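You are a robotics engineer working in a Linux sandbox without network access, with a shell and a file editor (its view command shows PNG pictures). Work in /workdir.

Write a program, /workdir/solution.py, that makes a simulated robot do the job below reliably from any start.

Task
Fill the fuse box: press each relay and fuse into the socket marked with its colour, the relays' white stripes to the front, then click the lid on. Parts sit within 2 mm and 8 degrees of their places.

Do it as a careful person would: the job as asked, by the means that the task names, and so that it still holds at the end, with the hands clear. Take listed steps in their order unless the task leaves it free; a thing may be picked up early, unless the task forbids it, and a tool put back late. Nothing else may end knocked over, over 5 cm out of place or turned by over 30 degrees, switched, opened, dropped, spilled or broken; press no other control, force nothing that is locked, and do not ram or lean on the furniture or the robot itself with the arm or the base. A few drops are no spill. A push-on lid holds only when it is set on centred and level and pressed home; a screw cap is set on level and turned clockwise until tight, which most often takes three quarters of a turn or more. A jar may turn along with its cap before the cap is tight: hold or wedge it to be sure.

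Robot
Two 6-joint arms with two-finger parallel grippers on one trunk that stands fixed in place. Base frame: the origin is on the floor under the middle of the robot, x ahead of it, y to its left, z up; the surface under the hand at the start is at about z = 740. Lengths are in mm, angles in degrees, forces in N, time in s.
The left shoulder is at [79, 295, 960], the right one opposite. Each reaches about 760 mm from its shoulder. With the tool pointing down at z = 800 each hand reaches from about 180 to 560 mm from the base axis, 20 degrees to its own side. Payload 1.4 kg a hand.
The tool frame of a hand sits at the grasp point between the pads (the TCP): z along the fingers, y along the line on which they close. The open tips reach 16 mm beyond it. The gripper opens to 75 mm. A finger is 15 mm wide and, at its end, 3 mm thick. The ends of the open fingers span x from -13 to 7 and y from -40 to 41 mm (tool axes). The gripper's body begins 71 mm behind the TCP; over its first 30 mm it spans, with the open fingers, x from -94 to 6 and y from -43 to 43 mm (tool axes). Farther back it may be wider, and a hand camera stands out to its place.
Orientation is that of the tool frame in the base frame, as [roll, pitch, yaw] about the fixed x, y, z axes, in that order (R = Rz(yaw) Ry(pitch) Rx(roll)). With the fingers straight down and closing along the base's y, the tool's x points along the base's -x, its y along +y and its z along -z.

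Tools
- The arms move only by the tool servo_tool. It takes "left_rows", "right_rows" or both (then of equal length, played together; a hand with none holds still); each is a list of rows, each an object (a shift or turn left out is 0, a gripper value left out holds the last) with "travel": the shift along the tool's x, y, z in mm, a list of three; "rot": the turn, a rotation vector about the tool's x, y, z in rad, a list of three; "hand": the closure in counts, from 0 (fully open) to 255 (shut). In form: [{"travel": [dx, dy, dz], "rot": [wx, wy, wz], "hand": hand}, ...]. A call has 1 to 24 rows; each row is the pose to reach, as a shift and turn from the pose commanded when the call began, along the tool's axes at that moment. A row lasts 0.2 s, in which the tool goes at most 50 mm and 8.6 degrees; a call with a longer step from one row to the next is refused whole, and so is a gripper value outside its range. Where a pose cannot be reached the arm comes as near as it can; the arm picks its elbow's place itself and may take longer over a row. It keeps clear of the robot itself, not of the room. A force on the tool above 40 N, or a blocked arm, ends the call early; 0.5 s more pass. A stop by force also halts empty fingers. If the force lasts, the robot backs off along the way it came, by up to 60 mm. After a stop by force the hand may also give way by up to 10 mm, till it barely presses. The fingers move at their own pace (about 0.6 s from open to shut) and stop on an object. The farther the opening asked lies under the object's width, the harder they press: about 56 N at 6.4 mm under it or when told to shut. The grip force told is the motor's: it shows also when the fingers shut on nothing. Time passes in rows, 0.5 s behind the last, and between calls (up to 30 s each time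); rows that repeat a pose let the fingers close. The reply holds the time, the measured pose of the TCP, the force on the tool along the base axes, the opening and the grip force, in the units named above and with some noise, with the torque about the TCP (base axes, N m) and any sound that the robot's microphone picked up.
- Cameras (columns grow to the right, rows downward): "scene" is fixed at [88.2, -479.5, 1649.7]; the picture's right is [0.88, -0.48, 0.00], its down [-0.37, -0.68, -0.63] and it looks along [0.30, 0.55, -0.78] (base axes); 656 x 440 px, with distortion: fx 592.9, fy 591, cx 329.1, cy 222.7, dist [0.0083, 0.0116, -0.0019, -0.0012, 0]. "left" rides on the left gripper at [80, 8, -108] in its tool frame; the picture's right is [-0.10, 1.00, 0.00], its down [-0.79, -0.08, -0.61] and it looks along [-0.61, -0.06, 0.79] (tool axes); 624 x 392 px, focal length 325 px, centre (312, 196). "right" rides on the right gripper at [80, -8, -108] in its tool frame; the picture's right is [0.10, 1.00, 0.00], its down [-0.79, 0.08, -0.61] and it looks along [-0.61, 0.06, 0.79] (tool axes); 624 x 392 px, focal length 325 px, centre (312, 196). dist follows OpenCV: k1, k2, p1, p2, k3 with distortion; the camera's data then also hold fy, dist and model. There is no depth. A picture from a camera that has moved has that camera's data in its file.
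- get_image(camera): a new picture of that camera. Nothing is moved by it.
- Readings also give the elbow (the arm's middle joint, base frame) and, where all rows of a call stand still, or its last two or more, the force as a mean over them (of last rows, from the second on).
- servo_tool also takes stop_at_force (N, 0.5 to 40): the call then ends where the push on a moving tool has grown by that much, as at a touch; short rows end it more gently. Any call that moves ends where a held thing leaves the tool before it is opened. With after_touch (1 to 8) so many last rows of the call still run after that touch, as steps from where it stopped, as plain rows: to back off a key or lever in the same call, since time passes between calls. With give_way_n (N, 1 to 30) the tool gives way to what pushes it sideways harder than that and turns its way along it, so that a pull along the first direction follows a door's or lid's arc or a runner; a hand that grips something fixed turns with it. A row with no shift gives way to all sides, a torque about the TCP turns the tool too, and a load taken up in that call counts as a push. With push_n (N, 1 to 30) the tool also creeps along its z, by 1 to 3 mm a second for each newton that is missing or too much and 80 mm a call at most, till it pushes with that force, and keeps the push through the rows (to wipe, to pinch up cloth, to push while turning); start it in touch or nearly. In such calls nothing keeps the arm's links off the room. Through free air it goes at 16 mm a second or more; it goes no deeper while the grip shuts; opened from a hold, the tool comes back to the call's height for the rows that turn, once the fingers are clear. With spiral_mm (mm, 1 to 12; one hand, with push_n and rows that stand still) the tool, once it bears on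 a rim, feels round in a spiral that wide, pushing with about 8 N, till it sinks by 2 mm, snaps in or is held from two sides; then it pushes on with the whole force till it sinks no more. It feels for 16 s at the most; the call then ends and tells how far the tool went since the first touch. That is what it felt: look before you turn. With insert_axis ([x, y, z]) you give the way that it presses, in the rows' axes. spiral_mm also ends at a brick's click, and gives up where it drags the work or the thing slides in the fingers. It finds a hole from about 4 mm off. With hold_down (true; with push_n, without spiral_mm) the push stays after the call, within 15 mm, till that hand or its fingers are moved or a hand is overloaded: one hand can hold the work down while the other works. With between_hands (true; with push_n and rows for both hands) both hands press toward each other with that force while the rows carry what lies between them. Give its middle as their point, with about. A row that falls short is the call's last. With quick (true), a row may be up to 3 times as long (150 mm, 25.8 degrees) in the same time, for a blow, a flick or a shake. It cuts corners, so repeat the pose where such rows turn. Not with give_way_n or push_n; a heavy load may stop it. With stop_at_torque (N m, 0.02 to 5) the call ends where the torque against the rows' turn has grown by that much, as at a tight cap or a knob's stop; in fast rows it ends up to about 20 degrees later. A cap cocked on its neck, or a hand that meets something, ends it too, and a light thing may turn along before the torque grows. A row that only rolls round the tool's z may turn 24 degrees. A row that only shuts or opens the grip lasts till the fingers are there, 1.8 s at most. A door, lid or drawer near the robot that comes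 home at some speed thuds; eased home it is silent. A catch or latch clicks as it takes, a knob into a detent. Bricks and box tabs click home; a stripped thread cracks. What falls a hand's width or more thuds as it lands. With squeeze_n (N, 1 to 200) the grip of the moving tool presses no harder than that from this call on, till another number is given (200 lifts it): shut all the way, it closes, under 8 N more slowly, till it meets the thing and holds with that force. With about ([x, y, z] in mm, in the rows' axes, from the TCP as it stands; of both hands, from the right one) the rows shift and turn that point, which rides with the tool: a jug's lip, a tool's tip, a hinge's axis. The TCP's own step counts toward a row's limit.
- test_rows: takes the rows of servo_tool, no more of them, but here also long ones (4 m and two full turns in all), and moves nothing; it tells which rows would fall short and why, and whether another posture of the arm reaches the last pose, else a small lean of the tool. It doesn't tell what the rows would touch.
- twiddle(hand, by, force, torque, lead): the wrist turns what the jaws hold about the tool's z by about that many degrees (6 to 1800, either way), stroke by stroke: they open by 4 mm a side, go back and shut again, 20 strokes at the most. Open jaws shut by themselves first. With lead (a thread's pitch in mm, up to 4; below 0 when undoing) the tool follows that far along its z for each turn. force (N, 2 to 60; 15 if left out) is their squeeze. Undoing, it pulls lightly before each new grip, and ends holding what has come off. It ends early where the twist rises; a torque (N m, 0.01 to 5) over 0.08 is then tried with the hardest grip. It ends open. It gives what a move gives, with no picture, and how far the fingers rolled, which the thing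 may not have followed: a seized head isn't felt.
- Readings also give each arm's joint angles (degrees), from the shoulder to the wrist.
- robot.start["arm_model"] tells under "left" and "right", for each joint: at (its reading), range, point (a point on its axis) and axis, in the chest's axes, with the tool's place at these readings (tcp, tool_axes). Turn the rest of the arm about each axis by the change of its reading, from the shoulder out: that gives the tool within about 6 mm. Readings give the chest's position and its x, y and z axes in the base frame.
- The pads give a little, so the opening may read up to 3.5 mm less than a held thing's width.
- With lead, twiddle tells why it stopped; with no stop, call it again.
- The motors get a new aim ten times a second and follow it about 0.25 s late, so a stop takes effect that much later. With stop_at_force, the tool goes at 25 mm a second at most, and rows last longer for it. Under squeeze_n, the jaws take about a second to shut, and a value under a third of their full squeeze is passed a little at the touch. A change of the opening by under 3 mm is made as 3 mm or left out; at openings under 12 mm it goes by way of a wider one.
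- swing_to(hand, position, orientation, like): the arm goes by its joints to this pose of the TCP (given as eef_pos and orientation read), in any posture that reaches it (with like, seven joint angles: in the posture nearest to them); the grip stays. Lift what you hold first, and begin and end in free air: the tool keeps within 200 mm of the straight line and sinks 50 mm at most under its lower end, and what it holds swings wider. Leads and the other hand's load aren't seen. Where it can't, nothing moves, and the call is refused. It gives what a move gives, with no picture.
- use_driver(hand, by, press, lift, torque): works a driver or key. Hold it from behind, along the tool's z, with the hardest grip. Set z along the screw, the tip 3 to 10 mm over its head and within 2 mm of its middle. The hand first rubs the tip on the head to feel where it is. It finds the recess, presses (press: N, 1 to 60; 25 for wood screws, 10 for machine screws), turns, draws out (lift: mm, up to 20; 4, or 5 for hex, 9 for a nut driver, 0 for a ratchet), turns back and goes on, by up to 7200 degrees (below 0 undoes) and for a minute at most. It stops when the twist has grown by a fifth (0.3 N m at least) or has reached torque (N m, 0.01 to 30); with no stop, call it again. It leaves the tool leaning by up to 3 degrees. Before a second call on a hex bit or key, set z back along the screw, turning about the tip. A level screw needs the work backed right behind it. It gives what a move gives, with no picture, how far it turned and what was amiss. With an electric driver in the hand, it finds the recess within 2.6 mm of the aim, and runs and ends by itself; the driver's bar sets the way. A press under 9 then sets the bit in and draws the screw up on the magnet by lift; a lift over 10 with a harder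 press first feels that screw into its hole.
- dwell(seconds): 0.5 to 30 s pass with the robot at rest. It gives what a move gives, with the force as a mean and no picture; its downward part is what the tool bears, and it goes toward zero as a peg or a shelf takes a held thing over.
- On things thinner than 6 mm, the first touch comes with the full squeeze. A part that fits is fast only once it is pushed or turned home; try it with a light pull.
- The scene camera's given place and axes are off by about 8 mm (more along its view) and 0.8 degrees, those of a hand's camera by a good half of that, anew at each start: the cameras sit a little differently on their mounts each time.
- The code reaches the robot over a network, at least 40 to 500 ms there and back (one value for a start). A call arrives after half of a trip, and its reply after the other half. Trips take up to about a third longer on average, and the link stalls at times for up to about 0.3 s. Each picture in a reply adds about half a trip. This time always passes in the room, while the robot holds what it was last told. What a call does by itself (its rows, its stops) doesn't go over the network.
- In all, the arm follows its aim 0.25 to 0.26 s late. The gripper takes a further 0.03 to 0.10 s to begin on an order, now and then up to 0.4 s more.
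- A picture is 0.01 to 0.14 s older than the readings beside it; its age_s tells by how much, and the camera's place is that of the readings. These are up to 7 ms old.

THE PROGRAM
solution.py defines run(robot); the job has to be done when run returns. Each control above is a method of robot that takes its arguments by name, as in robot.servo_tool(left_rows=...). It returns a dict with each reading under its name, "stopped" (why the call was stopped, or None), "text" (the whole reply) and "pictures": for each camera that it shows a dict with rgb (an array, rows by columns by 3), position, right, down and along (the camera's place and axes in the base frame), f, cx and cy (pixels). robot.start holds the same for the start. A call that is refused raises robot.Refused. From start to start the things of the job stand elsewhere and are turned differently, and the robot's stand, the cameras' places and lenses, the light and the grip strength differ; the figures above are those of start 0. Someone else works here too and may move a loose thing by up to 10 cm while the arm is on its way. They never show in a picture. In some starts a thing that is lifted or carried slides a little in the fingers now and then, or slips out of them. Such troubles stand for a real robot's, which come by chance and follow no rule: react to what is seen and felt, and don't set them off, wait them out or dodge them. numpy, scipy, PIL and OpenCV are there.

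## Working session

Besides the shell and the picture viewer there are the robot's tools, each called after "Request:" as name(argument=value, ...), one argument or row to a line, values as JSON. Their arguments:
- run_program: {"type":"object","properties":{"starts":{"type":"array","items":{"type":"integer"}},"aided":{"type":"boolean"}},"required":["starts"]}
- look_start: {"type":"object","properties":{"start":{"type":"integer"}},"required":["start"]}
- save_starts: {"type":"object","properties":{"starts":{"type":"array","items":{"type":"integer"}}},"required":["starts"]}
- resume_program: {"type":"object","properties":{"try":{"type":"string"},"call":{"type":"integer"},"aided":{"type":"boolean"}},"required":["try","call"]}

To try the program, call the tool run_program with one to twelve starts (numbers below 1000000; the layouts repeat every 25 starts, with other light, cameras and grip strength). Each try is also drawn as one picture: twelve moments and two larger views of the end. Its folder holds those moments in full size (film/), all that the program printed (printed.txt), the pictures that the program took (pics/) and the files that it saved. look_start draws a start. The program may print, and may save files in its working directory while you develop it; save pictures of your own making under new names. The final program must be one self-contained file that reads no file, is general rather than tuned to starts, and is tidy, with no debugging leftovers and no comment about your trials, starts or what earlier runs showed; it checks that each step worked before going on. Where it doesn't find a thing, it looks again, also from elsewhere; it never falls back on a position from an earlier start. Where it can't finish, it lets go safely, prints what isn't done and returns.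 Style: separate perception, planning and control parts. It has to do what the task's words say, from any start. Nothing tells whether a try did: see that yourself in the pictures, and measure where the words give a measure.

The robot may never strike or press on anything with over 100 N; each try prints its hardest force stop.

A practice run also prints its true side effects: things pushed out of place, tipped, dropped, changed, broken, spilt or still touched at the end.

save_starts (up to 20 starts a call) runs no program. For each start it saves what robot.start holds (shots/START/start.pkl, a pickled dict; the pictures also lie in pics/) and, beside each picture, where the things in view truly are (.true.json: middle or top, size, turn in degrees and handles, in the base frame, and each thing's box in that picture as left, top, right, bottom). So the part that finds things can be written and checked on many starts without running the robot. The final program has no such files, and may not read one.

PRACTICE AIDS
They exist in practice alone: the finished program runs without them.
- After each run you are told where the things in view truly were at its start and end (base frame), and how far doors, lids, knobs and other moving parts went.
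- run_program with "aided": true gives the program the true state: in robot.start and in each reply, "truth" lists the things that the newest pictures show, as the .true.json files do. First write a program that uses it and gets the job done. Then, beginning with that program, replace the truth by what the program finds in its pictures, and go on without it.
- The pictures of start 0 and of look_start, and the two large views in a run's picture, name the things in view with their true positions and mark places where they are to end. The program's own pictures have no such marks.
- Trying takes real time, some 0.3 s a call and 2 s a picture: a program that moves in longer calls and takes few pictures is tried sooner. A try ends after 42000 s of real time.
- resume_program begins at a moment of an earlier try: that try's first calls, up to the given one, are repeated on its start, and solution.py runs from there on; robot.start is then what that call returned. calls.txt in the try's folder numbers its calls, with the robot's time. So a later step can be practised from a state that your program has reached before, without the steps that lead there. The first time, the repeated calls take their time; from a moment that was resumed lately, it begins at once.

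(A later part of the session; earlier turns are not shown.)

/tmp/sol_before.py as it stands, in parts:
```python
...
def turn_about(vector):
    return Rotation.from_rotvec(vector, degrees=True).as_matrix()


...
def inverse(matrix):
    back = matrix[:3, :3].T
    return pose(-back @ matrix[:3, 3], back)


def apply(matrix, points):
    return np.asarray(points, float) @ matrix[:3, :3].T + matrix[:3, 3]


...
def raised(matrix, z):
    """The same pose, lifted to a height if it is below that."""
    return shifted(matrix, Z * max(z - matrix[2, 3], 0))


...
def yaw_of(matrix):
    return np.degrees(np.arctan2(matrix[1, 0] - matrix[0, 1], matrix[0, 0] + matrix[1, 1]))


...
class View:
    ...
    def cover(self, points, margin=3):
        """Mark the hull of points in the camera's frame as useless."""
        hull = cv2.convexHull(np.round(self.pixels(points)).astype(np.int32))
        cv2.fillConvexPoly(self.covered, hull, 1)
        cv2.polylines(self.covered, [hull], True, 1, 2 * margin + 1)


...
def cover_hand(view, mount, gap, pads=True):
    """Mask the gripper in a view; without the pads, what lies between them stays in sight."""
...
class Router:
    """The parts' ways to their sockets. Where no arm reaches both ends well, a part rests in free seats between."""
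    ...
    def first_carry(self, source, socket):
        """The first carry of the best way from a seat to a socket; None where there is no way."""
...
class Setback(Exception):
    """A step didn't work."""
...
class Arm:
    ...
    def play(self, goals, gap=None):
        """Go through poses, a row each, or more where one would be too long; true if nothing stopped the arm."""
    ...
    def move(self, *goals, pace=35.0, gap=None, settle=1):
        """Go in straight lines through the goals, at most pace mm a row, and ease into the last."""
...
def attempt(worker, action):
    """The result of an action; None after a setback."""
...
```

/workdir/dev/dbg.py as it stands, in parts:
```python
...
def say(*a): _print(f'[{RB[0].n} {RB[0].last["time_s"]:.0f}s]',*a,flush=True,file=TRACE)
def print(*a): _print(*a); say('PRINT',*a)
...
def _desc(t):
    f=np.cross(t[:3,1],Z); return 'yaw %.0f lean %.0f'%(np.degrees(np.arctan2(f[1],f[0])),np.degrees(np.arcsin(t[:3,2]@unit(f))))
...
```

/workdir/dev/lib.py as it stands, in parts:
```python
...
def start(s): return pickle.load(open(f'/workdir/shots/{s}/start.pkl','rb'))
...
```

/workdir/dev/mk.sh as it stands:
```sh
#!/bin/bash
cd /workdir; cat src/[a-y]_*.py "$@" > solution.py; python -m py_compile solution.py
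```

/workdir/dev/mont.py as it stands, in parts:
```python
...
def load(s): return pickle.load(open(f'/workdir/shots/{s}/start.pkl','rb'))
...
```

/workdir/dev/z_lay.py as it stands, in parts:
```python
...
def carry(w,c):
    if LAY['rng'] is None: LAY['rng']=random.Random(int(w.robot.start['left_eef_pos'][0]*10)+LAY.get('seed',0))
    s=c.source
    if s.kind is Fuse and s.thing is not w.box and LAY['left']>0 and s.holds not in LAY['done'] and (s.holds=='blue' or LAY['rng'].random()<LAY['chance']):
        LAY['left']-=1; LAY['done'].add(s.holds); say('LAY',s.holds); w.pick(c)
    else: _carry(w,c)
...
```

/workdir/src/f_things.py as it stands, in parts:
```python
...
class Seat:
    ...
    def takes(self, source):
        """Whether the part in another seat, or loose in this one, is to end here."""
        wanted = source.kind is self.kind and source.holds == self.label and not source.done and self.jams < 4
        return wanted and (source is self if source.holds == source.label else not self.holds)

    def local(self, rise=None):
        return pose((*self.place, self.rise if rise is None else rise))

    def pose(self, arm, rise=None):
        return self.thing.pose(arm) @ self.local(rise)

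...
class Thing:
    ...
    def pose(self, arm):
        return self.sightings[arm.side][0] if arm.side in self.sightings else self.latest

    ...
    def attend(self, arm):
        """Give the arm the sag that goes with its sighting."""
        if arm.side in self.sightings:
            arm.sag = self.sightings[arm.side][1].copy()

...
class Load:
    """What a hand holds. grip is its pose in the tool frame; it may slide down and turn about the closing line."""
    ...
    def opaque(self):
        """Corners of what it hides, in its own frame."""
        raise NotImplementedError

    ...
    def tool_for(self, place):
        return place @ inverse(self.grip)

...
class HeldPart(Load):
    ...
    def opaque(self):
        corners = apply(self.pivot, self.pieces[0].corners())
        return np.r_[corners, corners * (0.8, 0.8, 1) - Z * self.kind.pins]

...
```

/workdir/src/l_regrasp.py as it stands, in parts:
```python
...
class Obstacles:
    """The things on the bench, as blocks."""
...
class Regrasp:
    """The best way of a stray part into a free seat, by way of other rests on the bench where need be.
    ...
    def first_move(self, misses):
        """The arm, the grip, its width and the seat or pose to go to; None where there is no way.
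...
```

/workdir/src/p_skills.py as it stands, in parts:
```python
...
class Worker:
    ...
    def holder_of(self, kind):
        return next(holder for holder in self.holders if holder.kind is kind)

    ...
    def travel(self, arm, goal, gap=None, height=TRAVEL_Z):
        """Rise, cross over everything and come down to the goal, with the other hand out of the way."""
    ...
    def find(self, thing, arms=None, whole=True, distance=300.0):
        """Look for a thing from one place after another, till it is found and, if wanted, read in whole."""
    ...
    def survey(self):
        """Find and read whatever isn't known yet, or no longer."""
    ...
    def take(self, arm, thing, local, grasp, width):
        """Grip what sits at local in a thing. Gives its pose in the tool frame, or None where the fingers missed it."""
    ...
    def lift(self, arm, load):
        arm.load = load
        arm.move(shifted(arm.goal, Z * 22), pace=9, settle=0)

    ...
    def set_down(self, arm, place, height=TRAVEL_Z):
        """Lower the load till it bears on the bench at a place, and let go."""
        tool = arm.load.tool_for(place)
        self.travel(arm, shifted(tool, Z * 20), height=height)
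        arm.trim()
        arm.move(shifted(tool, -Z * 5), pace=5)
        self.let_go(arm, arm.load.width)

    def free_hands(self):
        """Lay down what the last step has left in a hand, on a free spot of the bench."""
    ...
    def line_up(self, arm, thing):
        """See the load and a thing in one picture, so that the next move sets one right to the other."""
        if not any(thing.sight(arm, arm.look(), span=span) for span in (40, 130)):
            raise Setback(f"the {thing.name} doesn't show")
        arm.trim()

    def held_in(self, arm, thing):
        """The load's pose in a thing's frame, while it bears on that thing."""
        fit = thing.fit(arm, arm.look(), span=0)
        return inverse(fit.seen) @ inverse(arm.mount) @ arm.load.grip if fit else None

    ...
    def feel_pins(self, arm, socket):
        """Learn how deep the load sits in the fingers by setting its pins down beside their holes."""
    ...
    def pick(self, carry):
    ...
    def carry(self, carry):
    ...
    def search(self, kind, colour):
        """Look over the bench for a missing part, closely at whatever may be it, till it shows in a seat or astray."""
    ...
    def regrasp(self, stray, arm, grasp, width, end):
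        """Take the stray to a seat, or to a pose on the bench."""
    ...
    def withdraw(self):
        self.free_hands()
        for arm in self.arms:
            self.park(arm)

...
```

View /workdir/view/a.png

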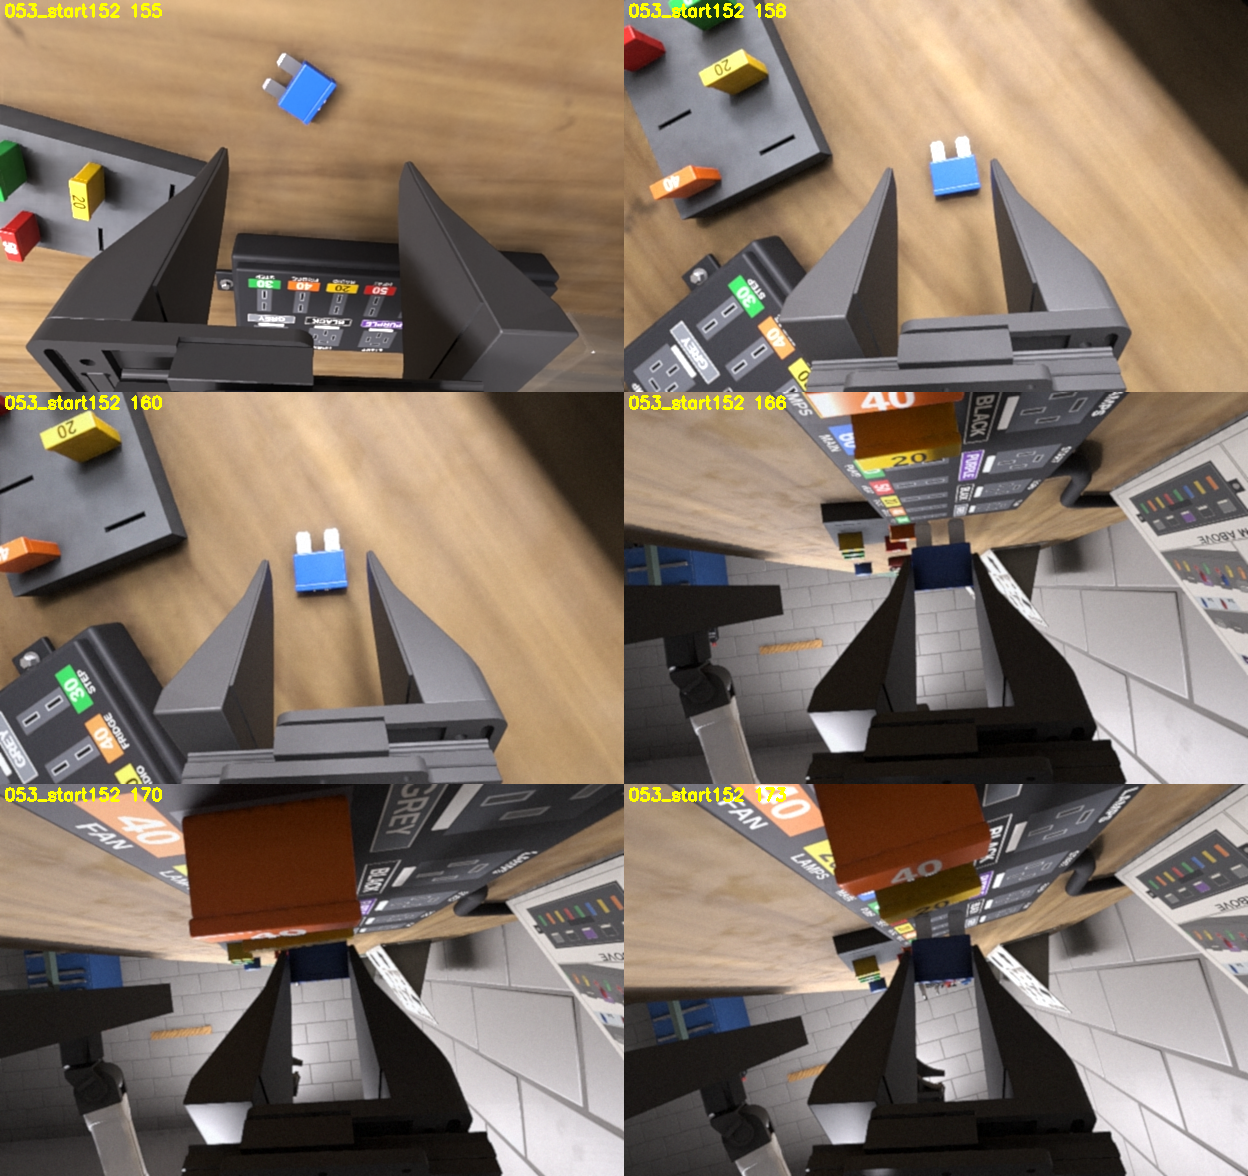

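```bash
cd /workdir && grep -E "^\[(1[4-9][0-9]|20[0-9]) " runs/053_start151/trace.txt | grep -E "held|inbox|took" | cut -c1-150 | head -50; grep -E "^\[(54[0-9]) " runs/053_start152/trace.txt | cut -c1-400 | head -8; grep -h "REPLY" runs/053_start15[13]/trace.txt | grep -v "heard: snap" | cut -c1-260
```

```text
[144 354s]   took [-0.88 -1.01  0.71 -0.45  0.11  0.42] gap 28.6
[147 361s]   held [ 0.37 -0.02 -0.89  0.84  0.15  0.2 ] sup 0.65 68
[149 363s]   held [ 0.44  0.27 -2.45  1.76  0.26  0.15] sup 0.66 69
[151 369s]   held [-0.56  1.12  0.61  2.18 -0.04 -0.12] sup 0.56 58
[151 369s]   inbox [-23.38  45.37  14.38  -0.88  -0.21  -0.57] F [2.4 2.4 6.5] lead [-0.37  1.28 -4.96]
[154 373s]   held [ 0.42  0.53 -2.41  1.83  0.25  0.11] sup 0.61 63
[156 379s]   held [ 0.42  0.53 -2.41  1.83  0.25  0.11] sup 0.53 56
[156 379s]   inbox [-23.6   43.09  11.43  -1.35   0.25  -0.38] F [3.5 1.8 4.8] lead [ 0.83  2.4  -5.28]
[159 383s]   held [ 0.5  -0.14 -1.07  1.46 -0.03  0.19] sup 0.63 66
[162 394s]   held [0.49 0.42 0.99 1.34 0.37 0.1 ] sup 0.61 63
[162 394s]   inbox [-20.08  43.65  14.82  -1.6   -0.23  -0.46] F [0.7 1.9 7.1] lead [-1.69  3.01 -5.73]
[165 398s]   held [ 0.4   1.01 -2.34  1.96  0.31  0.11] sup 0.65 68
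[168 408s]   held [0.44 2.24 0.58 5.99 0.5  0.11] sup 0.59 63
[168 408s]   inbox [-20.19  46.35  14.28   2.71   0.1   -0.29] F [1.6 3.5 7. ] lead [-0.21  1.82 -4.59]
[171 412s]   held [ 0.38  0.44 -2.35  1.95  0.09  0.11] sup 0.60 62
[173 418s]   held [-0.56  0.23  1.13  0.48  0.17 -0.06] sup 0.56 58
[173 418s]   inbox [-23.74  45.8   15.04  -2.97   0.37  -0.46] F [1.8 3.5 6. ] lead [ 1.42  2.46 -5.4 ]
[176 422s]   held [ 0.49  0.02 -1.19  1.7   0.29  0.18] sup 0.66 69
[179 432s]   held [-0.57  0.15  0.92  0.99  0.18 -0.08] sup 0.56 58
[179 432s]   inbox [-25.5   43.41  14.84  -2.02   0.19  -0.64] F [-6.4  1.6  5.1] lead [-0.85  2.63 -5.86]
[182 436s]   held [ 0.42  0.26 -1.19  1.81  0.4   0.12] sup 0.61 63
[185 447s]   held [0.68 0.45 1.07 1.08 0.29 0.17] sup 0.56 58
[185 447s]   inbox [-20.3   44.08  14.94  -2.52  -0.28  -0.01] F [-0.8  2.3  7.6] lead [-1.64  2.18 -5.48]
[188 451s]   held [ 0.57  0.38 -1.23  1.76  0.07  0.1 ] sup 0.62 65
[190 457s]   held [ 0.57  0.38 -1.23  1.76  0.07  0.1 ] sup 0.50 52
[190 457s]   inbox [-20.75  41.77  12.8   -1.97  -1.09  -0.78] F [3.5 2.2 6.3] lead [-3.61  4.46 -6.39]
[193 461s]   held [ 0.5   0.55 -2.25  2.03  0.03  0.11] sup 0.63 66
[196 471s]   held [ 0.5   0.55 -2.25  2.03  0.03  0.11] sup 0.55 57
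[196 471s]   inbox [-18.07  42.67  11.65  -1.75  -0.41  -0.39] F [3.4 1.5 5.7] lead [-1.09  3.37 -4.78]
[199 476s]   held [ 0.56  0.32 -2.24  1.98  0.02  0.14] sup 0.63 66
[202 485s]   held [ 0.56  0.32 -2.24  1.98  0.02  0.14] sup 0.55 57
[202 485s]   inbox [-25.52  43.11  11.75  -1.33  -0.7   -0.14] F [3.3 0.3 4.3] lead [-1.2   3.48 -5.29]
[205 490s]   held [ 0.49  0.51 -2.21  2.01  0.02  0.11] sup 0.67 70
[208 500s]   held [ 0.49  0.51 -2.21  2.01  0.02  0.11] sup 0.50 52
[208 500s]   inbox [-21.6   44.    11.69  -1.72  -0.4   -0.53] F [3.8 1.2 5.6] lead [-1.47  1.88 -5.32]
[540 1455s] PRINT Setback: the green fuse doesn't go into fuse place 3 of the fuse holder.
[541 1456s] REPLY ['left hand out of reach, approached as far as the arm can: row 6 (row 6: the arm is stretched; short by 21.0 mm and 0.0 degrees)']
[541 1456s] PRINT Setback: the left hand was stopped on its way.
[542 1458s] REPLY ['left hand out of reach, approached as far as the arm can: row 1 (row 1: the arm is stretched; short by 13.0 mm and 0.0 degrees)']
[542 1458s] PRINT Setback: the left hand was stopped on its way.
[543 1459s] REPLY ['left hand out of reach, approached as far as the arm can: row 1 (row 1: the arm is stretched; short by 11.0 mm and 0.0 degrees)']
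[543 1459s] PRINT Setback: the left hand was stopped on its way.
[544 1460s] REPLY ['left hand out of reach, approached as far as the arm can: row 1 (row 1: the arm is stretched; short by 10.0 mm and 0.0 degrees)']
[99 197s] REPLY ['stopped in row 11 (right hand): the held thing left the tool; the commanded pose is now the measured one']
[211 508s] REPLY ['stopped in row 6 (left hand): the force on the tool passed its limit at 48 N (the readings are from after the stop); the commanded pose is now the measured one']
[384 970s] REPLY ['stopped in row 6 (left hand): the force on the tool passed its limit at 46 N (the readings are from after the stop); the commanded pose is now the measured one']
[505 1276s] REPLY ['stopped in row 6 (left hand): the force on the tool passed its limit at 47 N (the readings are from after the stop); the commanded pose is now the measured one']
```

```bash
cd /workdir; cat > dev/z_end.py <<'EOF'

# experiment: entry variants for an end-held fuse
import random
VAR={'A':(5,5,3,[0,-4,4,-2,0],0),'B':(5,5,3,[0,-4,4,-2,0],.7),'C':(11,7,3,[0,-4,4,-2,0],.7),'D':(5,5,3,[0,-6,6,-3,0],.7),
     'E':(11,7,3,[0,-6,6,-3,0],.7),'G':(8,5,2,[0,-5,5,-5,3,0],.7)}
def end_entry(self,arm,socket,v,behind,way):
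    tilt,draw,depth,sweep,ff=v; lead=draw*way
    toe=pose((-0.4*socket.kind.length,0,-socket.kind.pins))
    toward=np.sign(inverse(arm.load.grip)[1,2])*-1
    def tool(depth,side=0.0,drawn=0.0,slant=1.0):
        shift=toe[:3,3]*X+(*((behind,toward*(side+ff*max(depth,0)))+drawn*lead),-depth)
        return arm.load.tool_for(socket.pose(arm,0)@pose(shift,turn_about(-Y*slant*tilt))@inverse(toe))
    arm.move(tool(-20),tool(-8),pace=8); self.line_up(arm,socket.thing)
    sides=[side for a,b in zip(sweep,sweep[1:]) for side in np.linspace(a,b,int(abs(b-a)/1.2)+2)[1:]]
    shares=(0.2,0.4,0.6,0.8,1,1)
    arm.play([tool(s) for s in (-6,-4,-2,0,depth/2,depth)]+[tool(depth,s) for s in sides]+[tool(depth,0,s) for s in shares]
             +[tool(depth+(5-depth)*s,0,1-0.55*s**2,1-1.125*s) for s in shares]+[tool(6,0,0.35,0)]*2)
    place=self.held_in(arm,socket.thing)
    return None if place is None else inverse(socket.local(0))@place,toward
def _notrack(l,arm,view):
    cover_hand(view,arm.mount,arm.gap); view.cover(apply(inverse(arm.mount)@l.grip,l.opaque()))
def experiment(robot):
    w=Worker(robot); rng=random.Random(int(robot.start['left_eef_pos'][0]*10)); w.survey(); w.find(w.lid)
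    H=w.holder_of(Fuse)
    for k in range(2): attempt(w,lambda: w.carry(next(c for c in [Router(w.arms,w.box,w.holders).first_carry(s,d) for s in H.seats[1:3][::-1] for d in w.box.seats[5:] if d.takes(s)] if c)))
    src=H.seats[7]; colour=src.holds; w.pick(Router(w.arms,w.box,w.holders).carry(src,src)); w.free_hands()
    Load.track=_notrack; done=0
    def once():
        nonlocal done
        w.stray=None; w.search(Fuse,colour); st=w.stray
        if not st: raise Setback('seated')
        ob=Obstacles(w.things); seats=[s for s in (w.box.seats if done%2==0 else H.seats) if s.kind is Fuse and not s.holds]
        R=Regrasp(w.arms,rng.sample(seats,min(len(seats),3)),ob,st,12,[]); m=R.first_move(w.misses)
        if not m:
            R=Regrasp(w.arms,w.box.seats+H.seats,ob,st,12,[]); m=R.first_move(w.misses)
        arm,grasp,width,end=m; w.left_at=st.latest[:3,3]
        if width<20: 
            w.lift(arm,HeldPart(Fuse,colour,width,w.take(arm,st,st.local,grasp,width))); w.free_hands(); return
        if not isinstance(end,Seat): return w.regrasp(st,*m)
        grip=w.take(arm,st,st.local,grasp,width)
        if grip is None: raise Setback('missed')
        back=st.pose(arm)@st.local; w.lift(arm,HeldPart(Fuse,colour,width,grip)); done+=1
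        try:
            end.thing.attend(arm); w.travel(arm,arm.load.tool_for(end.pose(arm,38))); w.line_up(arm,end.thing); w.feel_pins(arm,end)
            heading=yaw_of(arm.heading(arm.tool))-yaw_of(end.pose(arm))
            way=-np.array([1,np.tan(np.radians(np.clip(heading-12*np.sign(heading),-45,45)))])
            names=list(VAR)*2; rng.shuffle(names); seen=set()
            for n in names:
                behind=3.0 if n in seen else 1.5; seen.add(n)
                p,toward=end_entry(w,arm,end,VAR[n],behind,way)
                say('TEST',done,arm.side,'box' if end.label else 'slot',_desc(arm.tool),'toward',toward,n,behind,None if p is None else p[:3,3])
                arm.move(raised(arm.goal,arm.load.tool_for(end.pose(arm,18))[2,3]),pace=5,settle=0)
        finally:
            if arm.load: w.set_down(arm,back@pose(turn=turn_about(Y*rng.uniform(-8,8))))
    for _ in range(22):
        if done>=6: break
        attempt(w,once)
    w.withdraw()
_run=experiment
EOF
dev/mk.sh dev/dbg.py dev/z_end.py
```

```text
(no output)
```

Request:
run_program(
  starts=[152,149,153,151,148,135],
  aided=true,
)

```text
start 152: the program ran to its end; ended at 1823 s after 693 calls; force stops 0; side effects: none; picture: runs/054_start152/film.png
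truly, at the start (base frame, mm): grey relay middle [348.0, 370.0, 767.0], turned -102.0 degrees; black relay middle [336.0, 313.0, 767.0], turned -102.0 degrees; purple relay middle [411.0, 386.0, 767.0], turned -102.0 degrees; black relay middle [398.0, 329.0, 767.0], turned -102.0 degrees; grey relay middle [360.0, 426.0, 767.0], turned -102.0 degrees; orange fuse middle [467.0, -116.0, 765.0], turned -104.0 degrees; yellow fuse middle [411.0, -102.0, 765.0], turned -104.0 degrees; blue fuse middle [434.0, -250.0, 765.0], turned -104.0 degrees; green fuse middle [389.0, -192.0, 765.0], turned -104.0 degrees; red fuse middle [445.0, -205.0, 765.0], turned -104.0 degrees; yellow fuse middle [400.0, -147.0, 765.0], turned -104.0 degrees; orange fuse middle [456.0, -161.0, 765.0], turned -104.0 degrees; green fuse middle [378.0, -236.0, 765.0], turned -104.0 degrees; fuse box lid middle [620.0, 403.0, 773.0], turned -97.0 degrees; relay holder middle [376.0, 364.0, 750.0], turned -102.0 degrees; fuse holder middle [422.0, -176.0, 750.0], turned -104.0 degrees
truly, at the end (base frame, mm): grey relay middle [348.0, 370.0, 767.0], turned -102.0 degrees; black relay middle [336.0, 313.0, 767.0], turned -102.0 degrees; purple relay middle [411.0, 386.0, 767.0], turned -102.0 degrees; black relay middle [398.0, 329.0, 767.0], turned -102.0 degrees; grey relay middle [360.0, 426.0, 767.0], turned -102.0 degrees; orange fuse middle [467.0, -117.0, 765.0], turned -103.0 degrees; yellow fuse middle [410.0, -104.0, 765.0], turned -103.0 degrees; blue fuse middle [380.0, 147.0, 744.0], turned 57.0 degrees; green fuse middle [498.0, 85.0, 781.0], turned -90.0 degrees; red fuse middle [446.0, -207.0, 765.0], turned -103.0 degrees; yellow fuse middle [498.0, 146.0, 789.0], turned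 -90.0 degrees; orange fuse middle [456.0, -162.0, 765.0], turned -103.0 degrees; green fuse middle [379.0, -238.0, 765.0], turned -103.0 degrees; fuse box lid middle [620.0, 403.0, 773.0], turned -97.0 degrees; relay holder middle [376.0, 364.0, 750.0], turned -102.0 degrees; fuse holder middle [423.0, -178.0, 750.0], turned -103.0 degrees

start 149: the program ran to its end; ended at 1845 s after 682 calls; force stops 0; side effects: none; picture: runs/054_start149/film.png
truly, at the start (base frame, mm): grey relay middle [416.0, 278.0, 767.0], turned -67.0 degrees; black relay middle [439.0, 225.0, 767.0], turned -67.0 degrees; purple relay middle [458.0, 328.0, 767.0], turned -67.0 degrees; black relay middle [481.0, 275.0, 767.0], turned -67.0 degrees; grey relay middle [393.0, 331.0, 767.0], turned -67.0 degrees; orange fuse middle [515.0, -178.0, 765.0], turned -63.0 degrees; yellow fuse middle [464.0, -205.0, 765.0], turned -63.0 degrees; blue fuse middle [579.0, -301.0, 765.0], turned -63.0 degrees; green fuse middle [506.0, -287.0, 765.0], turned -63.0 degrees; red fuse middle [558.0, -260.0, 765.0], turned -63.0 degrees; yellow fuse middle [485.0, -246.0, 765.0], turned -63.0 degrees; orange fuse middle [536.0, -219.0, 765.0], turned -63.0 degrees; green fuse middle [527.0, -328.0, 765.0], turned -63.0 degrees; fuse box lid middle [613.0, 371.0, 773.0], turned -85.0 degrees; relay holder middle [442.0, 290.0, 750.0], turned -67.0 degrees; scrap tray middle [405.0, -770.0, 754.0], turned -90.0 degrees
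truly, at the end (base frame, mm): grey relay middle [416.0, 278.0, 767.0], turned -67.0 degrees; black relay middle [438.0, 225.0, 767.0], turned -68.0 degrees; purple relay middle [458.0, 328.0, 767.0], turned -67.0 degrees; black relay middle [481.0, 275.0, 767.0], turned -67.0 degrees; grey relay middle [393.0, 331.0, 767.0], turned -67.0 degrees; orange fuse middle [515.0, -175.0, 765.0], turned -64.0 degrees; yellow fuse middle [464.0, -201.0, 765.0], turned -64.0 degrees; blue fuse middle [365.0, -137.0, 744.0], turned 135.0 degrees; green fuse middle [498.0, 35.0, 781.0], turned -90.0 degrees; red fuse middle [555.0, -258.0, 765.0], turned -64.0 degrees; yellow fuse middle [498.0, 4.0, 789.0], turned -90.0 degrees; orange fuse middle [535.0, -217.0, 765.0], turned -64.0 degrees; green fuse middle [524.0, -325.0, 765.0], turned -64.0 degrees; fuse box lid middle [613.0, 371.0, 773.0], turned -85.0 degrees; relay holder middle [442.0, 290.0, 750.0], turned -67.0 degrees; fuse holder middle [519.0, -250.0, 750.0], turned -64.0 degrees
Setback: the fuse holder doesn't show.
Setback: the blue fuse isn't where it was.

start 153: the program ran to its end; ended at 1718 s after 711 calls; force stops 1, the hardest at 40 N; side effects: none; picture: runs/054_start153/film.png
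truly, at the start (base frame, mm): grey relay middle [326.0, 277.0, 767.0], turned -69.0 degrees; black relay middle [346.0, 223.0, 767.0], turned -69.0 degrees; purple relay middle [369.0, 325.0, 767.0], turned -69.0 degrees; black relay middle [390.0, 271.0, 767.0], turned -69.0 degrees; grey relay middle [305.0, 331.0, 767.0], turned -69.0 degrees; orange fuse middle [364.0, -85.0, 765.0], turned -68.0 degrees; yellow fuse middle [310.0, -107.0, 765.0], turned -68.0 degrees; blue fuse middle [416.0, -214.0, 765.0], turned -68.0 degrees; green fuse middle [345.0, -192.0, 765.0], turned -68.0 degrees; red fuse middle [398.0, -171.0, 765.0], turned -68.0 degrees; yellow fuse middle [327.0, -150.0, 765.0], turned -68.0 degrees; orange fuse middle [381.0, -128.0, 765.0], turned -68.0 degrees; green fuse middle [362.0, -235.0, 765.0], turned -68.0 degrees; fuse box lid middle [561.0, 395.0, 773.0], turned -69.0 degrees; fuse holder middle [363.0, -160.0, 750.0], turned -68.0 degrees; relay holder middle [353.0, 287.0, 750.0], turned -69.0 degrees
truly, at the end (base frame, mm): grey relay middle [326.0, 277.0, 767.0], turned -69.0 degrees; black relay middle [346.0, 223.0, 767.0], turned -69.0 degrees; purple relay middle [369.0, 325.0, 767.0], turned -69.0 degrees; black relay middle [390.0, 271.0, 767.0], turned -69.0 degrees; grey relay middle [305.0, 331.0, 767.0], turned -69.0 degrees; orange fuse middle [355.0, -63.0, 765.0], turned -72.0 degrees; yellow fuse middle [302.0, -80.0, 765.0], turned -72.0 degrees; blue fuse middle [374.0, 57.0, 744.0], turned -153.0 degrees; green fuse middle [498.0, 24.0, 789.0], turned -90.0 degrees; red fuse middle [384.0, -150.0, 765.0], turned -72.0 degrees; yellow fuse middle [498.0, -6.0, 787.0], turned -90.0 degrees; orange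 fuse middle [369.0, -107.0, 765.0], turned -72.0 degrees; green fuse middle [344.0, -211.0, 765.0], turned -72.0 degrees; fuse box lid middle [561.0, 396.0, 773.0], turned -69.0 degrees; relay holder middle [353.0, 287.0, 750.0], turned -69.0 degrees; fuse holder middle [349.0, -136.0, 750.0], turned -72.0 degrees
Setback: the blue fuse wasn't found.
Setback: the fingers missed the blue fuse.
Setback: missed.
Setback: missed.
Setback: the fuse holder doesn't show.
Setback: missed.
Setback: the fuse holder doesn't show.
Setback: the fuse holder doesn't show.

start 151: the program ran to its end; ended at 1098 s after 422 calls; force stops 0; side effects: none; picture: runs/054_start151/film.png
truly, at the start (base frame, mm): grey relay middle [409.0, 232.0, 767.0], turned -52.0 degrees; black relay middle [444.0, 186.0, 767.0], turned -52.0 degrees; purple relay middle [436.0, 291.0, 767.0], turned -52.0 degrees; black relay middle [472.0, 245.0, 767.0], turned -52.0 degrees; grey relay middle [373.0, 278.0, 767.0], turned -52.0 degrees; orange fuse middle [590.0, -174.0, 765.0], turned -97.0 degrees; yellow fuse middle [532.0, -167.0, 765.0], turned -97.0 degrees; blue fuse middle [573.0, -311.0, 765.0], turned -97.0 degrees; green fuse middle [521.0, -259.0, 765.0], turned -97.0 degrees; red fuse middle [578.0, -266.0, 765.0], turned -97.0 degrees; yellow fuse middle [527.0, -213.0, 765.0], turned -97.0 degrees; orange fuse middle [584.0, -220.0, 765.0], turned -97.0 degrees; green fuse middle [515.0, -304.0, 765.0], turned -97.0 degrees; fuse box lid middle [609.0, 353.0, 773.0], turned -93.0 degrees; relay holder middle [431.0, 250.0, 750.0], turned -52.0 degrees; scrap tray middle [405.0, -770.0, 754.0], turned -90.0 degrees
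truly, at the end (base frame, mm): grey relay middle [409.0, 232.0, 767.0], turned -52.0 degrees; black relay middle [444.0, 186.0, 767.0], turned -52.0 degrees; black relay middle [472.0, 245.0, 767.0], turned -52.0 degrees; grey relay middle [373.0, 278.0, 767.0], turned -52.0 degrees; orange fuse middle [590.0, -174.0, 765.0], turned -97.0 degrees; yellow fuse middle [532.0, -167.0, 765.0], turned -97.0 degrees; blue fuse middle [360.0, -7.0, 744.0], turned -154.0 degrees; green fuse middle [498.0, 35.0, 781.0], turned -90.0 degrees; red fuse middle [578.0, -266.0, 765.0], turned -97.0 degrees; yellow fuse middle [498.0, -26.0, 781.0], turned -90.0 degrees; orange fuse middle [584.0, -220.0, 765.0], turned -97.0 degrees; green fuse middle [515.0, -304.0, 765.0], turned -97.0 degrees; fuse box lid middle [609.0, 353.0, 773.0], turned -93.0 degrees; relay holder middle [431.0, 250.0, 750.0], turned -52.0 degrees; fuse holder middle [552.0, -239.0, 750.0], turned -97.0 degrees
Setback: the blue fuse isn't where it was.
CRASH

start 148: the program ran to its end; ended at 1866 s after 629 calls; force stops 0; side effects: none; picture: runs/054_start148/film.png
truly, at the start (base frame, mm): grey relay middle [429.0, 169.0, 767.0], turned -103.0 degrees; black relay middle [417.0, 112.0, 767.0], turned -103.0 degrees; purple relay middle [492.0, 184.0, 767.0], turned -103.0 degrees; black relay middle [480.0, 128.0, 767.0], turned -103.0 degrees; grey relay middle [442.0, 225.0, 767.0], turned -103.0 degrees; orange fuse middle [371.0, -183.0, 765.0], turned -53.0 degrees; yellow fuse middle [325.0, -218.0, 765.0], turned -53.0 degrees; blue fuse middle [454.0, -293.0, 765.0], turned -53.0 degrees; green fuse middle [380.0, -291.0, 765.0], turned -53.0 degrees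; red fuse middle [427.0, -256.0, 765.0], turned -53.0 degrees; yellow fuse middle [353.0, -254.0, 765.0], turned -53.0 degrees; orange fuse middle [399.0, -220.0, 765.0], turned -53.0 degrees; green fuse middle [408.0, -328.0, 765.0], turned -53.0 degrees; fuse box lid middle [620.0, 248.0, 773.0], turned -87.0 degrees; fuse holder middle [390.0, -255.0, 750.0], turned -53.0 degrees; relay holder middle [458.0, 162.0, 750.0], turned -103.0 degrees
truly, at the end (base frame, mm): grey relay middle [430.0, 168.0, 767.0], turned -103.0 degrees; black relay middle [417.0, 111.0, 767.0], turned -103.0 degrees; purple relay middle [493.0, 183.0, 767.0], turned -103.0 degrees; grey relay middle [443.0, 224.0, 767.0], turned -103.0 degrees; orange fuse middle [363.0, -165.0, 765.0], turned -58.0 degrees; yellow fuse middle [316.0, -194.0, 765.0], turned -58.0 degrees; blue fuse middle [344.0, -1.0, 744.0], turned 153.0 degrees; green fuse middle [498.0, -65.0, 781.0], turned -90.0 degrees; red fuse middle [412.0, -243.0, 765.0], turned -58.0 degrees; yellow fuse middle [498.0, -4.0, 781.0], turned -90.0 degrees; orange fuse middle [388.0, -204.0, 765.0], turned -58.0 degrees; green fuse middle [389.0, -311.0, 765.0], turned -58.0 degrees; fuse box lid middle [620.0, 248.0, 773.0], turned -87.0 degrees; fuse holder middle [376.0, -237.0, 750.0], turned -58.0 degrees; relay holder middle [458.0, 161.0, 750.0], turned -103.0 degrees
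Setback: the fuse holder doesn't show.
Setback: the fuse holder doesn't show.

start 135: the program ran to its end; ended at 1388 s after 568 calls; force stops 0; side effects: none; picture: runs/054_start135/film.png
truly, at the start (base frame, mm): grey relay middle [319.0, 270.0, 767.0], turned -61.0 degrees; black relay middle [348.0, 219.0, 767.0], turned -61.0 degrees; purple relay middle [356.0, 324.0, 767.0], turned -61.0 degrees; black relay middle [384.0, 273.0, 767.0], turned -61.0 degrees; grey relay middle [291.0, 321.0, 767.0], turned -61.0 degrees; orange fuse middle [369.0, -134.0, 765.0], turned -85.0 degrees; yellow fuse middle [311.0, -139.0, 765.0], turned -85.0 degrees; blue fuse middle [381.0, -272.0, 765.0], turned -85.0 degrees; green fuse middle [319.0, -231.0, 765.0], turned -85.0 degrees; red fuse middle [377.0, -226.0, 765.0], turned -85.0 degrees; yellow fuse middle [315.0, -185.0, 765.0], turned -85.0 degrees; orange fuse middle [373.0, -180.0, 765.0], turned -85.0 degrees; green fuse middle [323.0, -277.0, 765.0], turned -85.0 degrees; fuse box lid middle [630.0, 350.0, 773.0], turned -75.0 degrees; fuse holder middle [346.0, -205.0, 750.0], turned -85.0 degrees; relay holder middle [345.0, 284.0, 750.0], turned -61.0 degrees
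truly, at the end (base frame, mm): grey relay middle [319.0, 270.0, 767.0], turned -61.0 degrees; black relay middle [348.0, 219.0, 767.0], turned -61.0 degrees; purple relay middle [356.0, 324.0, 767.0], turned -61.0 degrees; black relay middle [384.0, 273.0, 767.0], turned -61.0 degrees; grey relay middle [291.0, 321.0, 767.0], turned -61.0 degrees; orange fuse middle [401.0, -124.0, 765.0], turned -103.0 degrees; yellow fuse middle [344.0, -111.0, 765.0], turned -104.0 degrees; blue fuse middle [374.0, 18.0, 744.0], turned 41.0 degrees; green fuse middle [498.0, -87.0, 781.0], turned -90.0 degrees; red fuse middle [379.0, -213.0, 765.0], turned -103.0 degrees; yellow fuse middle [498.0, -56.0, 789.0], turned -90.0 degrees; orange fuse middle [390.0, -169.0, 765.0], turned -103.0 degrees; green fuse middle [313.0, -245.0, 765.0], turned -103.0 degrees; fuse box lid middle [630.0, 350.0, 773.0], turned -75.0 degrees; relay holder middle [345.0, 284.0, 750.0], turned -61.0 degrees; fuse holder middle [356.0, -184.0, 750.0], turned -103.0 degrees
Setback: the fuse holder doesn't show.
Setback: the fuse holder doesn't show.
Setback: the fuse holder doesn't show.
```

```bash
cd /workdir && cat > dev/t133.py <<'EOF'
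import glob,re,sys,collections
T=collections.defaultdict(list); G=collections.defaultdict(lambda:[0,0])
for f in sorted(glob.glob(f'/workdir/runs/{sys.argv[1]}*/trace.txt')):
    felt=''
    for l in open(f):
        if 'FELT' in l: felt=l.split('FELT [')[1].split()[2]
        m=re.search(r'TEST (\d+) (\w+) (\w+) yaw (\S+) lean (\S+) toward (\S+) (\w) (\S+) (.*)',l)
        if not m: continue
        v=[float(x) for x in re.findall(r'-?\d+\.?\d*',m[9])]; ok=bool(v) and v[2]<9.8
        lean='+' if float(m[5])>0 else '-'
        T[f[-13:-10],m[1],m[2][0],m[3],lean,m[6],felt].append((m[7],m[8],ok,v))
        for k in ((m[7],),(m[7],m[3]),(m[8],),(m[3],lean)): G[k][0]+=ok; G[k][1]+=1
for k,v in T.items():
    ys=[x[3][1] for x in v if x[2]]
    print(*k,' '.join(n+('+' if ok else '.' if p else '?') for n,b,ok,p in sorted(v)),'y in %.1f'%(sum(ys)/len(ys)) if ys else '', 'fail z',[round(x[3][2]) for x in v if x[3] and not x[2]])
for k in sorted(G): print(k,G[k],end='; ')
EOF
python dev/t133.py 054; grep -A12 CRASH runs/054_start151/trace.txt | tail -5
```

```text
135 1 l box + 1.0 0.11 A. A. B. B. C. C. D. D. E. E. G. G.  fail z [14, 14, 14, 10, 10, 13, 11, 10, 10, 10, 13, 13]
135 2 l slot + 1.0 3.72 A. G. G?  fail z [14, 12]
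135 3 l box + 1.0 -2.86 A. A. B+ B+ C+ C+ D. D+ E. E+ G+ G+ y in 0.8 fail z [12, 13, 11, 10]
135 4 l slot + 1.0 2.85 A+ B. B. C+ D. E. G. G? y in -2.6 fail z [18, 18, 18, 10, 11]
135 5 l box + 1.0 -3.67 A. A. B. B. C+ C+ D. D+ E+ E+ G+ G+ y in 0.4 fail z [12, 11, 11, 12, 11]
135 6 l slot + 1.0 3.39 A. E.  fail z [18, 12]
148 1 l box - 1.0 -9.3 A. A+ B. B+ C. C. D. D. E. E. G. G. y in 0.1 fail z [10, 13, 11, 11, 10, 11, 11, 12, 11, 11]
148 2 r slot + 1.0 3.45 A. A? B+ D. E+ E+ G+ y in 0.5 fail z [17, 17]
148 3 r slot + 1.0 4.35 A+ A. B. B. C. C+ D. D. E. E. G. G. y in -2.1 fail z [18, 18, 18, 18, 17, 16, 15, 13, 13, 13]
148 4 r slot + 1.0 -1.49 A. A. B? B. C. C. D. D. E. E? G. G+ y in 2.9 fail z [12, 12, 12, 12, 12, 12, 12, 12, 12]
148 5 r slot + 1.0 0.44 A? A? B? B. C+ C. D? D. E? E? G? G? y in 0.6 fail z [15, 15, 15]
148 6 r slot + 1.0 -2.31 D?  fail z []
149 1 l box - 1.0 -1.71 A+ A. B+ B+ C. C+ D+ D+ E+ E. G+ G+ y in 0.4 fail z [10, 10, 12]
149 3 l box + 1.0 -0.3 A. A. B. B. C. C. D. D. E. E. G. G.  fail z [13, 13, 13, 13, 13, 13, 13, 13, 13, 13, 13, 13]
149 4 r slot + 1.0 -0.18 A? A? B? B? C? C? D? D? E? E? G? G?  fail z []
149 5 l box + 1.0 1.05 A. A. B. B. C. C. D. D. E. E. G. G.  fail z [14, 14, 14, 14, 14, 14, 14, 14, 14, 14, 14, 14]
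149 6 r slot + 1.0 0. A. A? B? B? C? C? D? D? E? E? G? G?  fail z [13]
151 1 l box + 1.0 0.12 A. A. B. B. C. C. D. D. E. E. G. G.  fail z [15, 15, 15, 15, 11, 11, 15, 15, 15, 15, 14, 14]
151 2 l box + 1.0 -3.24 A. A. B. B. C. C. D. D. E. E. G. G.  fail z [12, 13, 13, 13, 13, 13, 11, 11, 13, 13, 13, 13]
151 3 l box + 1.0 0.86 A. A. B+ B. C. C. D. D. E. E. G. G. y in 1.4 fail z [16, 16, 16, 10, 16, 16, 16, 15, 15, 15, 13]
152 1 l box - 1.0 -9.37 A. A. B. B. C. C. D. D. E. E. G. G.  fail z [13, 13, 13, 13, 13, 13, 14, 13, 13, 14, 14, 14]
152 2 l slot + 1.0 -0.04 A. A? B. B? C? C? D. D? E? E? G? G?  fail z [12, 12, 12]
152 3 l box + 1.0 -2.24 A. A. B. B. C. C. D. D. E. E+ G. G. y in -0.2 fail z [12, 12, 12, 12, 12, 12, 12, 10, 12, 12, 10]
152 4 l slot + 1.0 1.23 A. A. B. B. C. C? D? D? E? E? G? G?  fail z [14, 14, 14, 14, 14]
152 5 l box + 1.0 1.06 A. A. B. B. C. C. D. D. E. E. G. G.  fail z [13, 13, 13, 13, 13, 13, 13, 13, 13, 13, 13, 11]
152 6 l slot + 1.0 0. A. A. B? B? C? C? D. D? E? E? G. G.  fail z [13, 13, 14, 13, 13]
153 1 l box - 1.0 -6.83 A+ A+ B. B. C. C. D. D. E. E. G. G. y in -0.5 fail z [11, 11, 11, 10, 10, 11, 11, 10, 12, 12]
153 2 l slot + 1.0 2.99 A. B? C. C. G.  fail z [20, 20, 13, 13]
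153 3 l box + 1.0 -3.32 A. A. B. B. C. C. D. D. E. E. G. G.  fail z [14, 14, 11, 11, 11, 13, 13, 12, 12, 12, 11, 11]
153 5 l box - 1.0 -1.93 A+ A. B. B+ C. C. D+ D. E. E+ G. G+ y in -0.0 fail z [10, 10, 11, 10, 10, 10, 12]
('1.5',) [22, 164]; ('3.0',) [23, 150]; ('A',) [7, 54]; ('A', 'box') [5, 32]; ('A', 'slot') [2, 22]; ('B',) [8, 52]; ('B', 'box') [7, 32]; ('B', 'slot') [1, 20]; ('C',) [8, 51]; ('C', 'box') [5, 32]; ('C', 'slot') [3, 19]; ('D',) [5, 51]; ('D', 'box') [5, 32]; ('D', 'slot') [0, 19]; ('E',) [8, 52]; ('E', 'box') [6, 32]; ('E', 'slot') [2, 20]; ('G',) [9, 54]; ('G', 'box') [7, 32]; ('G', 'slot') [2, 22]; ('box', '+') [17, 132]; ('box', '-') [18, 60]; ('slot', '+') [10, 122];     return action()
  File "solution.py", line 2203, in once
    arm,grasp,width,end=m; w.left_at=st.latest[:3,3]
    ^^^^^^^^^^^^^^^^^^^
TypeError: cannot unpack non-iterable NoneType object
```

```bash
cd /workdir/dev && cat > t134.py <<'EOF'
import glob,re,sys,pickle
for d in sorted(glob.glob(f'/workdir/runs/{sys.argv[1]}*')):
    L={e['n']:e for e in pickle.load(open(d+'/log.pkl','rb'))}; last=None; out=[]
    for l in open(d+'/trace.txt'):
        m=re.match(r'\[(\d+) .*TEST (\d+) (\w+) (\w+) yaw (\S+) lean (\S+) toward (\S+) (\w) (\S+) (.*)',l)
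        if not m: continue
        n=int(m[1]); key=(m[2],m[3],m[4],m[6][0]=='-')
        if key!=last: print(' '.join(out)); out=[]; print(d[-3:],n,*key,end=' '); last=key
        t=[x for x in L[n]['r'].get('truth') or [] if x['name']=='blue fuse']
        if len(out)<6: out.append('(%d,%d,%d t%d)'%(*t[0]['centre'],t[0]['tilt']) if t else '-')
    print(' '.join(out))
EOF
python t134.py 054 | grep -v '^$'
```

```text
135 104 1 left box False (501,123,793 t1) (500,119,793 t0) (501,123,793 t2) (498,126,790 t3) (498,126,789 t3) (500,125,793 t4)
135 204 2 left slot False (314,-186,771 t19) (314,-176,770 t19) (314,-166,770 t24)
135 253 3 left box False (499,94,792 t6) (501,92,793 t16) (501,96,792 t25) (498,100,791 t33) (495,101,790 t39) (497,103,790 t40)
135 369 4 left slot False (322,-173,777 t4) (322,-174,777 t4) (324,-173,777 t3) (319,-166,769 t9) (319,-161,766 t10) (319,-157,768 t9)
135 451 5 left box False (500,64,793 t6) (499,64,792 t6) (499,64,792 t5) (500,63,793 t11) (502,64,792 t25) (497,69,791 t35)
135 552 6 left slot False (328,-162,777 t4) (325,-152,771 t12)
148 111 1 left box True (500,25,798 t1) (498,25,801 t1) (498,26,799 t1) (498,27,799 t1) (497,26,799 t1) (500,25,798 t1)
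148 212 2 right slot False (360,-257,777 t6) (351,-254,765 t2) (361,-259,777 t6) (360,-257,777 t1) (350,-253,766 t2) (348,-250,765 t2)
148 289 3 right slot False (384,-288,777 t6) (385,-290,777 t6) (385,-289,777 t6) (383,-291,777 t1) (376,-286,767 t8) (373,-285,766 t11)
148 413 4 right slot False (378,-286,777 t4) (379,-287,777 t4) (377,-286,777 t4) (379,-287,777 t4) (381,-287,777 t4) (381,-290,777 t3)
148 516 5 right slot False (373,-284,769 t1) (373,-282,770 t1) (372,-280,769 t1) (370,-281,768 t1) (369,-279,767 t1) (370,-278,767 t0)
148 618 6 right slot False (362,-272,770 t1)
149 116 1 left box True (498,96,791 t1) (497,96,791 t1) (498,96,791 t1) (498,96,791 t1) (497,96,791 t1) (498,96,790 t1)
149 253 3 left box False (501,61,793 t4) (500,62,793 t3) (502,63,793 t3) (501,61,793 t3) (500,61,793 t3) (504,62,793 t3)
149 377 4 right slot False (505,-287,765 t2) (505,-286,767 t2) (504,-285,768 t2) (503,-284,765 t3) (503,-283,768 t2) (502,-283,766 t2)
149 491 5 left box False (501,62,793 t3) (502,59,793 t3) (502,62,793 t3) (502,62,793 t3) (503,63,793 t2) (503,62,793 t3)
149 606 6 right slot False (508,-288,777 t1) (510,-288,777 t1) (502,-283,767 t2) (506,-288,777 t1) (507,-287,777 t1) (502,-284,765 t2)
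151 107 1 left box False (503,62,793 t3) (503,60,793 t2) (501,62,793 t2) (501,64,793 t4) (498,64,790 t5) (498,65,789 t4)
151 238 2 left box False (500,62,793 t4) (502,63,793 t2) (501,62,793 t2) (501,61,793 t0) (503,63,793 t1) (502,60,793 t1)
151 339 3 left box False (502,123,793 t4) (503,122,793 t2) (501,124,793 t1) (498,126,787 t2) (498,127,787 t1) (502,122,793 t2)
152 108 1 left box True (498,177,790 t2) (498,176,790 t4) (498,175,790 t6) (498,176,791 t1) (498,176,791 t2) (498,176,791 t4)
152 208 2 left slot False (387,-198,777 t2) (388,-199,777 t1) (389,-200,777 t2) (388,-198,777 t2) (390,-200,777 t1) (389,-203,777 t1)
152 308 3 left box False (500,110,793 t3) (500,110,793 t2) (501,111,793 t1) (501,108,793 t1) (501,113,793 t3) (501,111,793 t4)
152 424 4 left slot False (401,-154,777 t2) (401,-151,777 t2) (402,-155,777 t2) (403,-152,777 t3) (401,-151,777 t2) (400,-151,777 t2)
152 521 5 left box False (500,173,793 t2) (500,174,793 t2) (499,174,793 t2) (501,174,793 t2) (500,174,793 t1) (502,174,793 t1)
152 619 6 left slot False (401,-152,777 t3) (401,-151,777 t3) (403,-152,777 t2) (401,-155,777 t2) (401,-152,777 t3) (401,-152,777 t4)
153 163 1 left box True (496,178,795 t1) (498,177,794 t1) (497,182,795 t1) (499,176,794 t1) (500,180,795 t1) (500,178,794 t1)
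153 406 2 left slot False (330,-153,777 t5) (332,-158,777 t3) (324,-145,769 t17) (320,-134,770 t19) (317,-129,770 t19)
153 494 3 left box False (500,141,793 t1) (500,144,793 t1) (498,145,791 t4) (498,145,791 t4) (498,145,790 t4) (501,145,793 t8)
153 615 5 left box True (498,116,791 t2) (498,116,791 t2) (498,116,792 t1) (498,116,791 t1) (497,116,791 t1) (498,116,792 t1)
```

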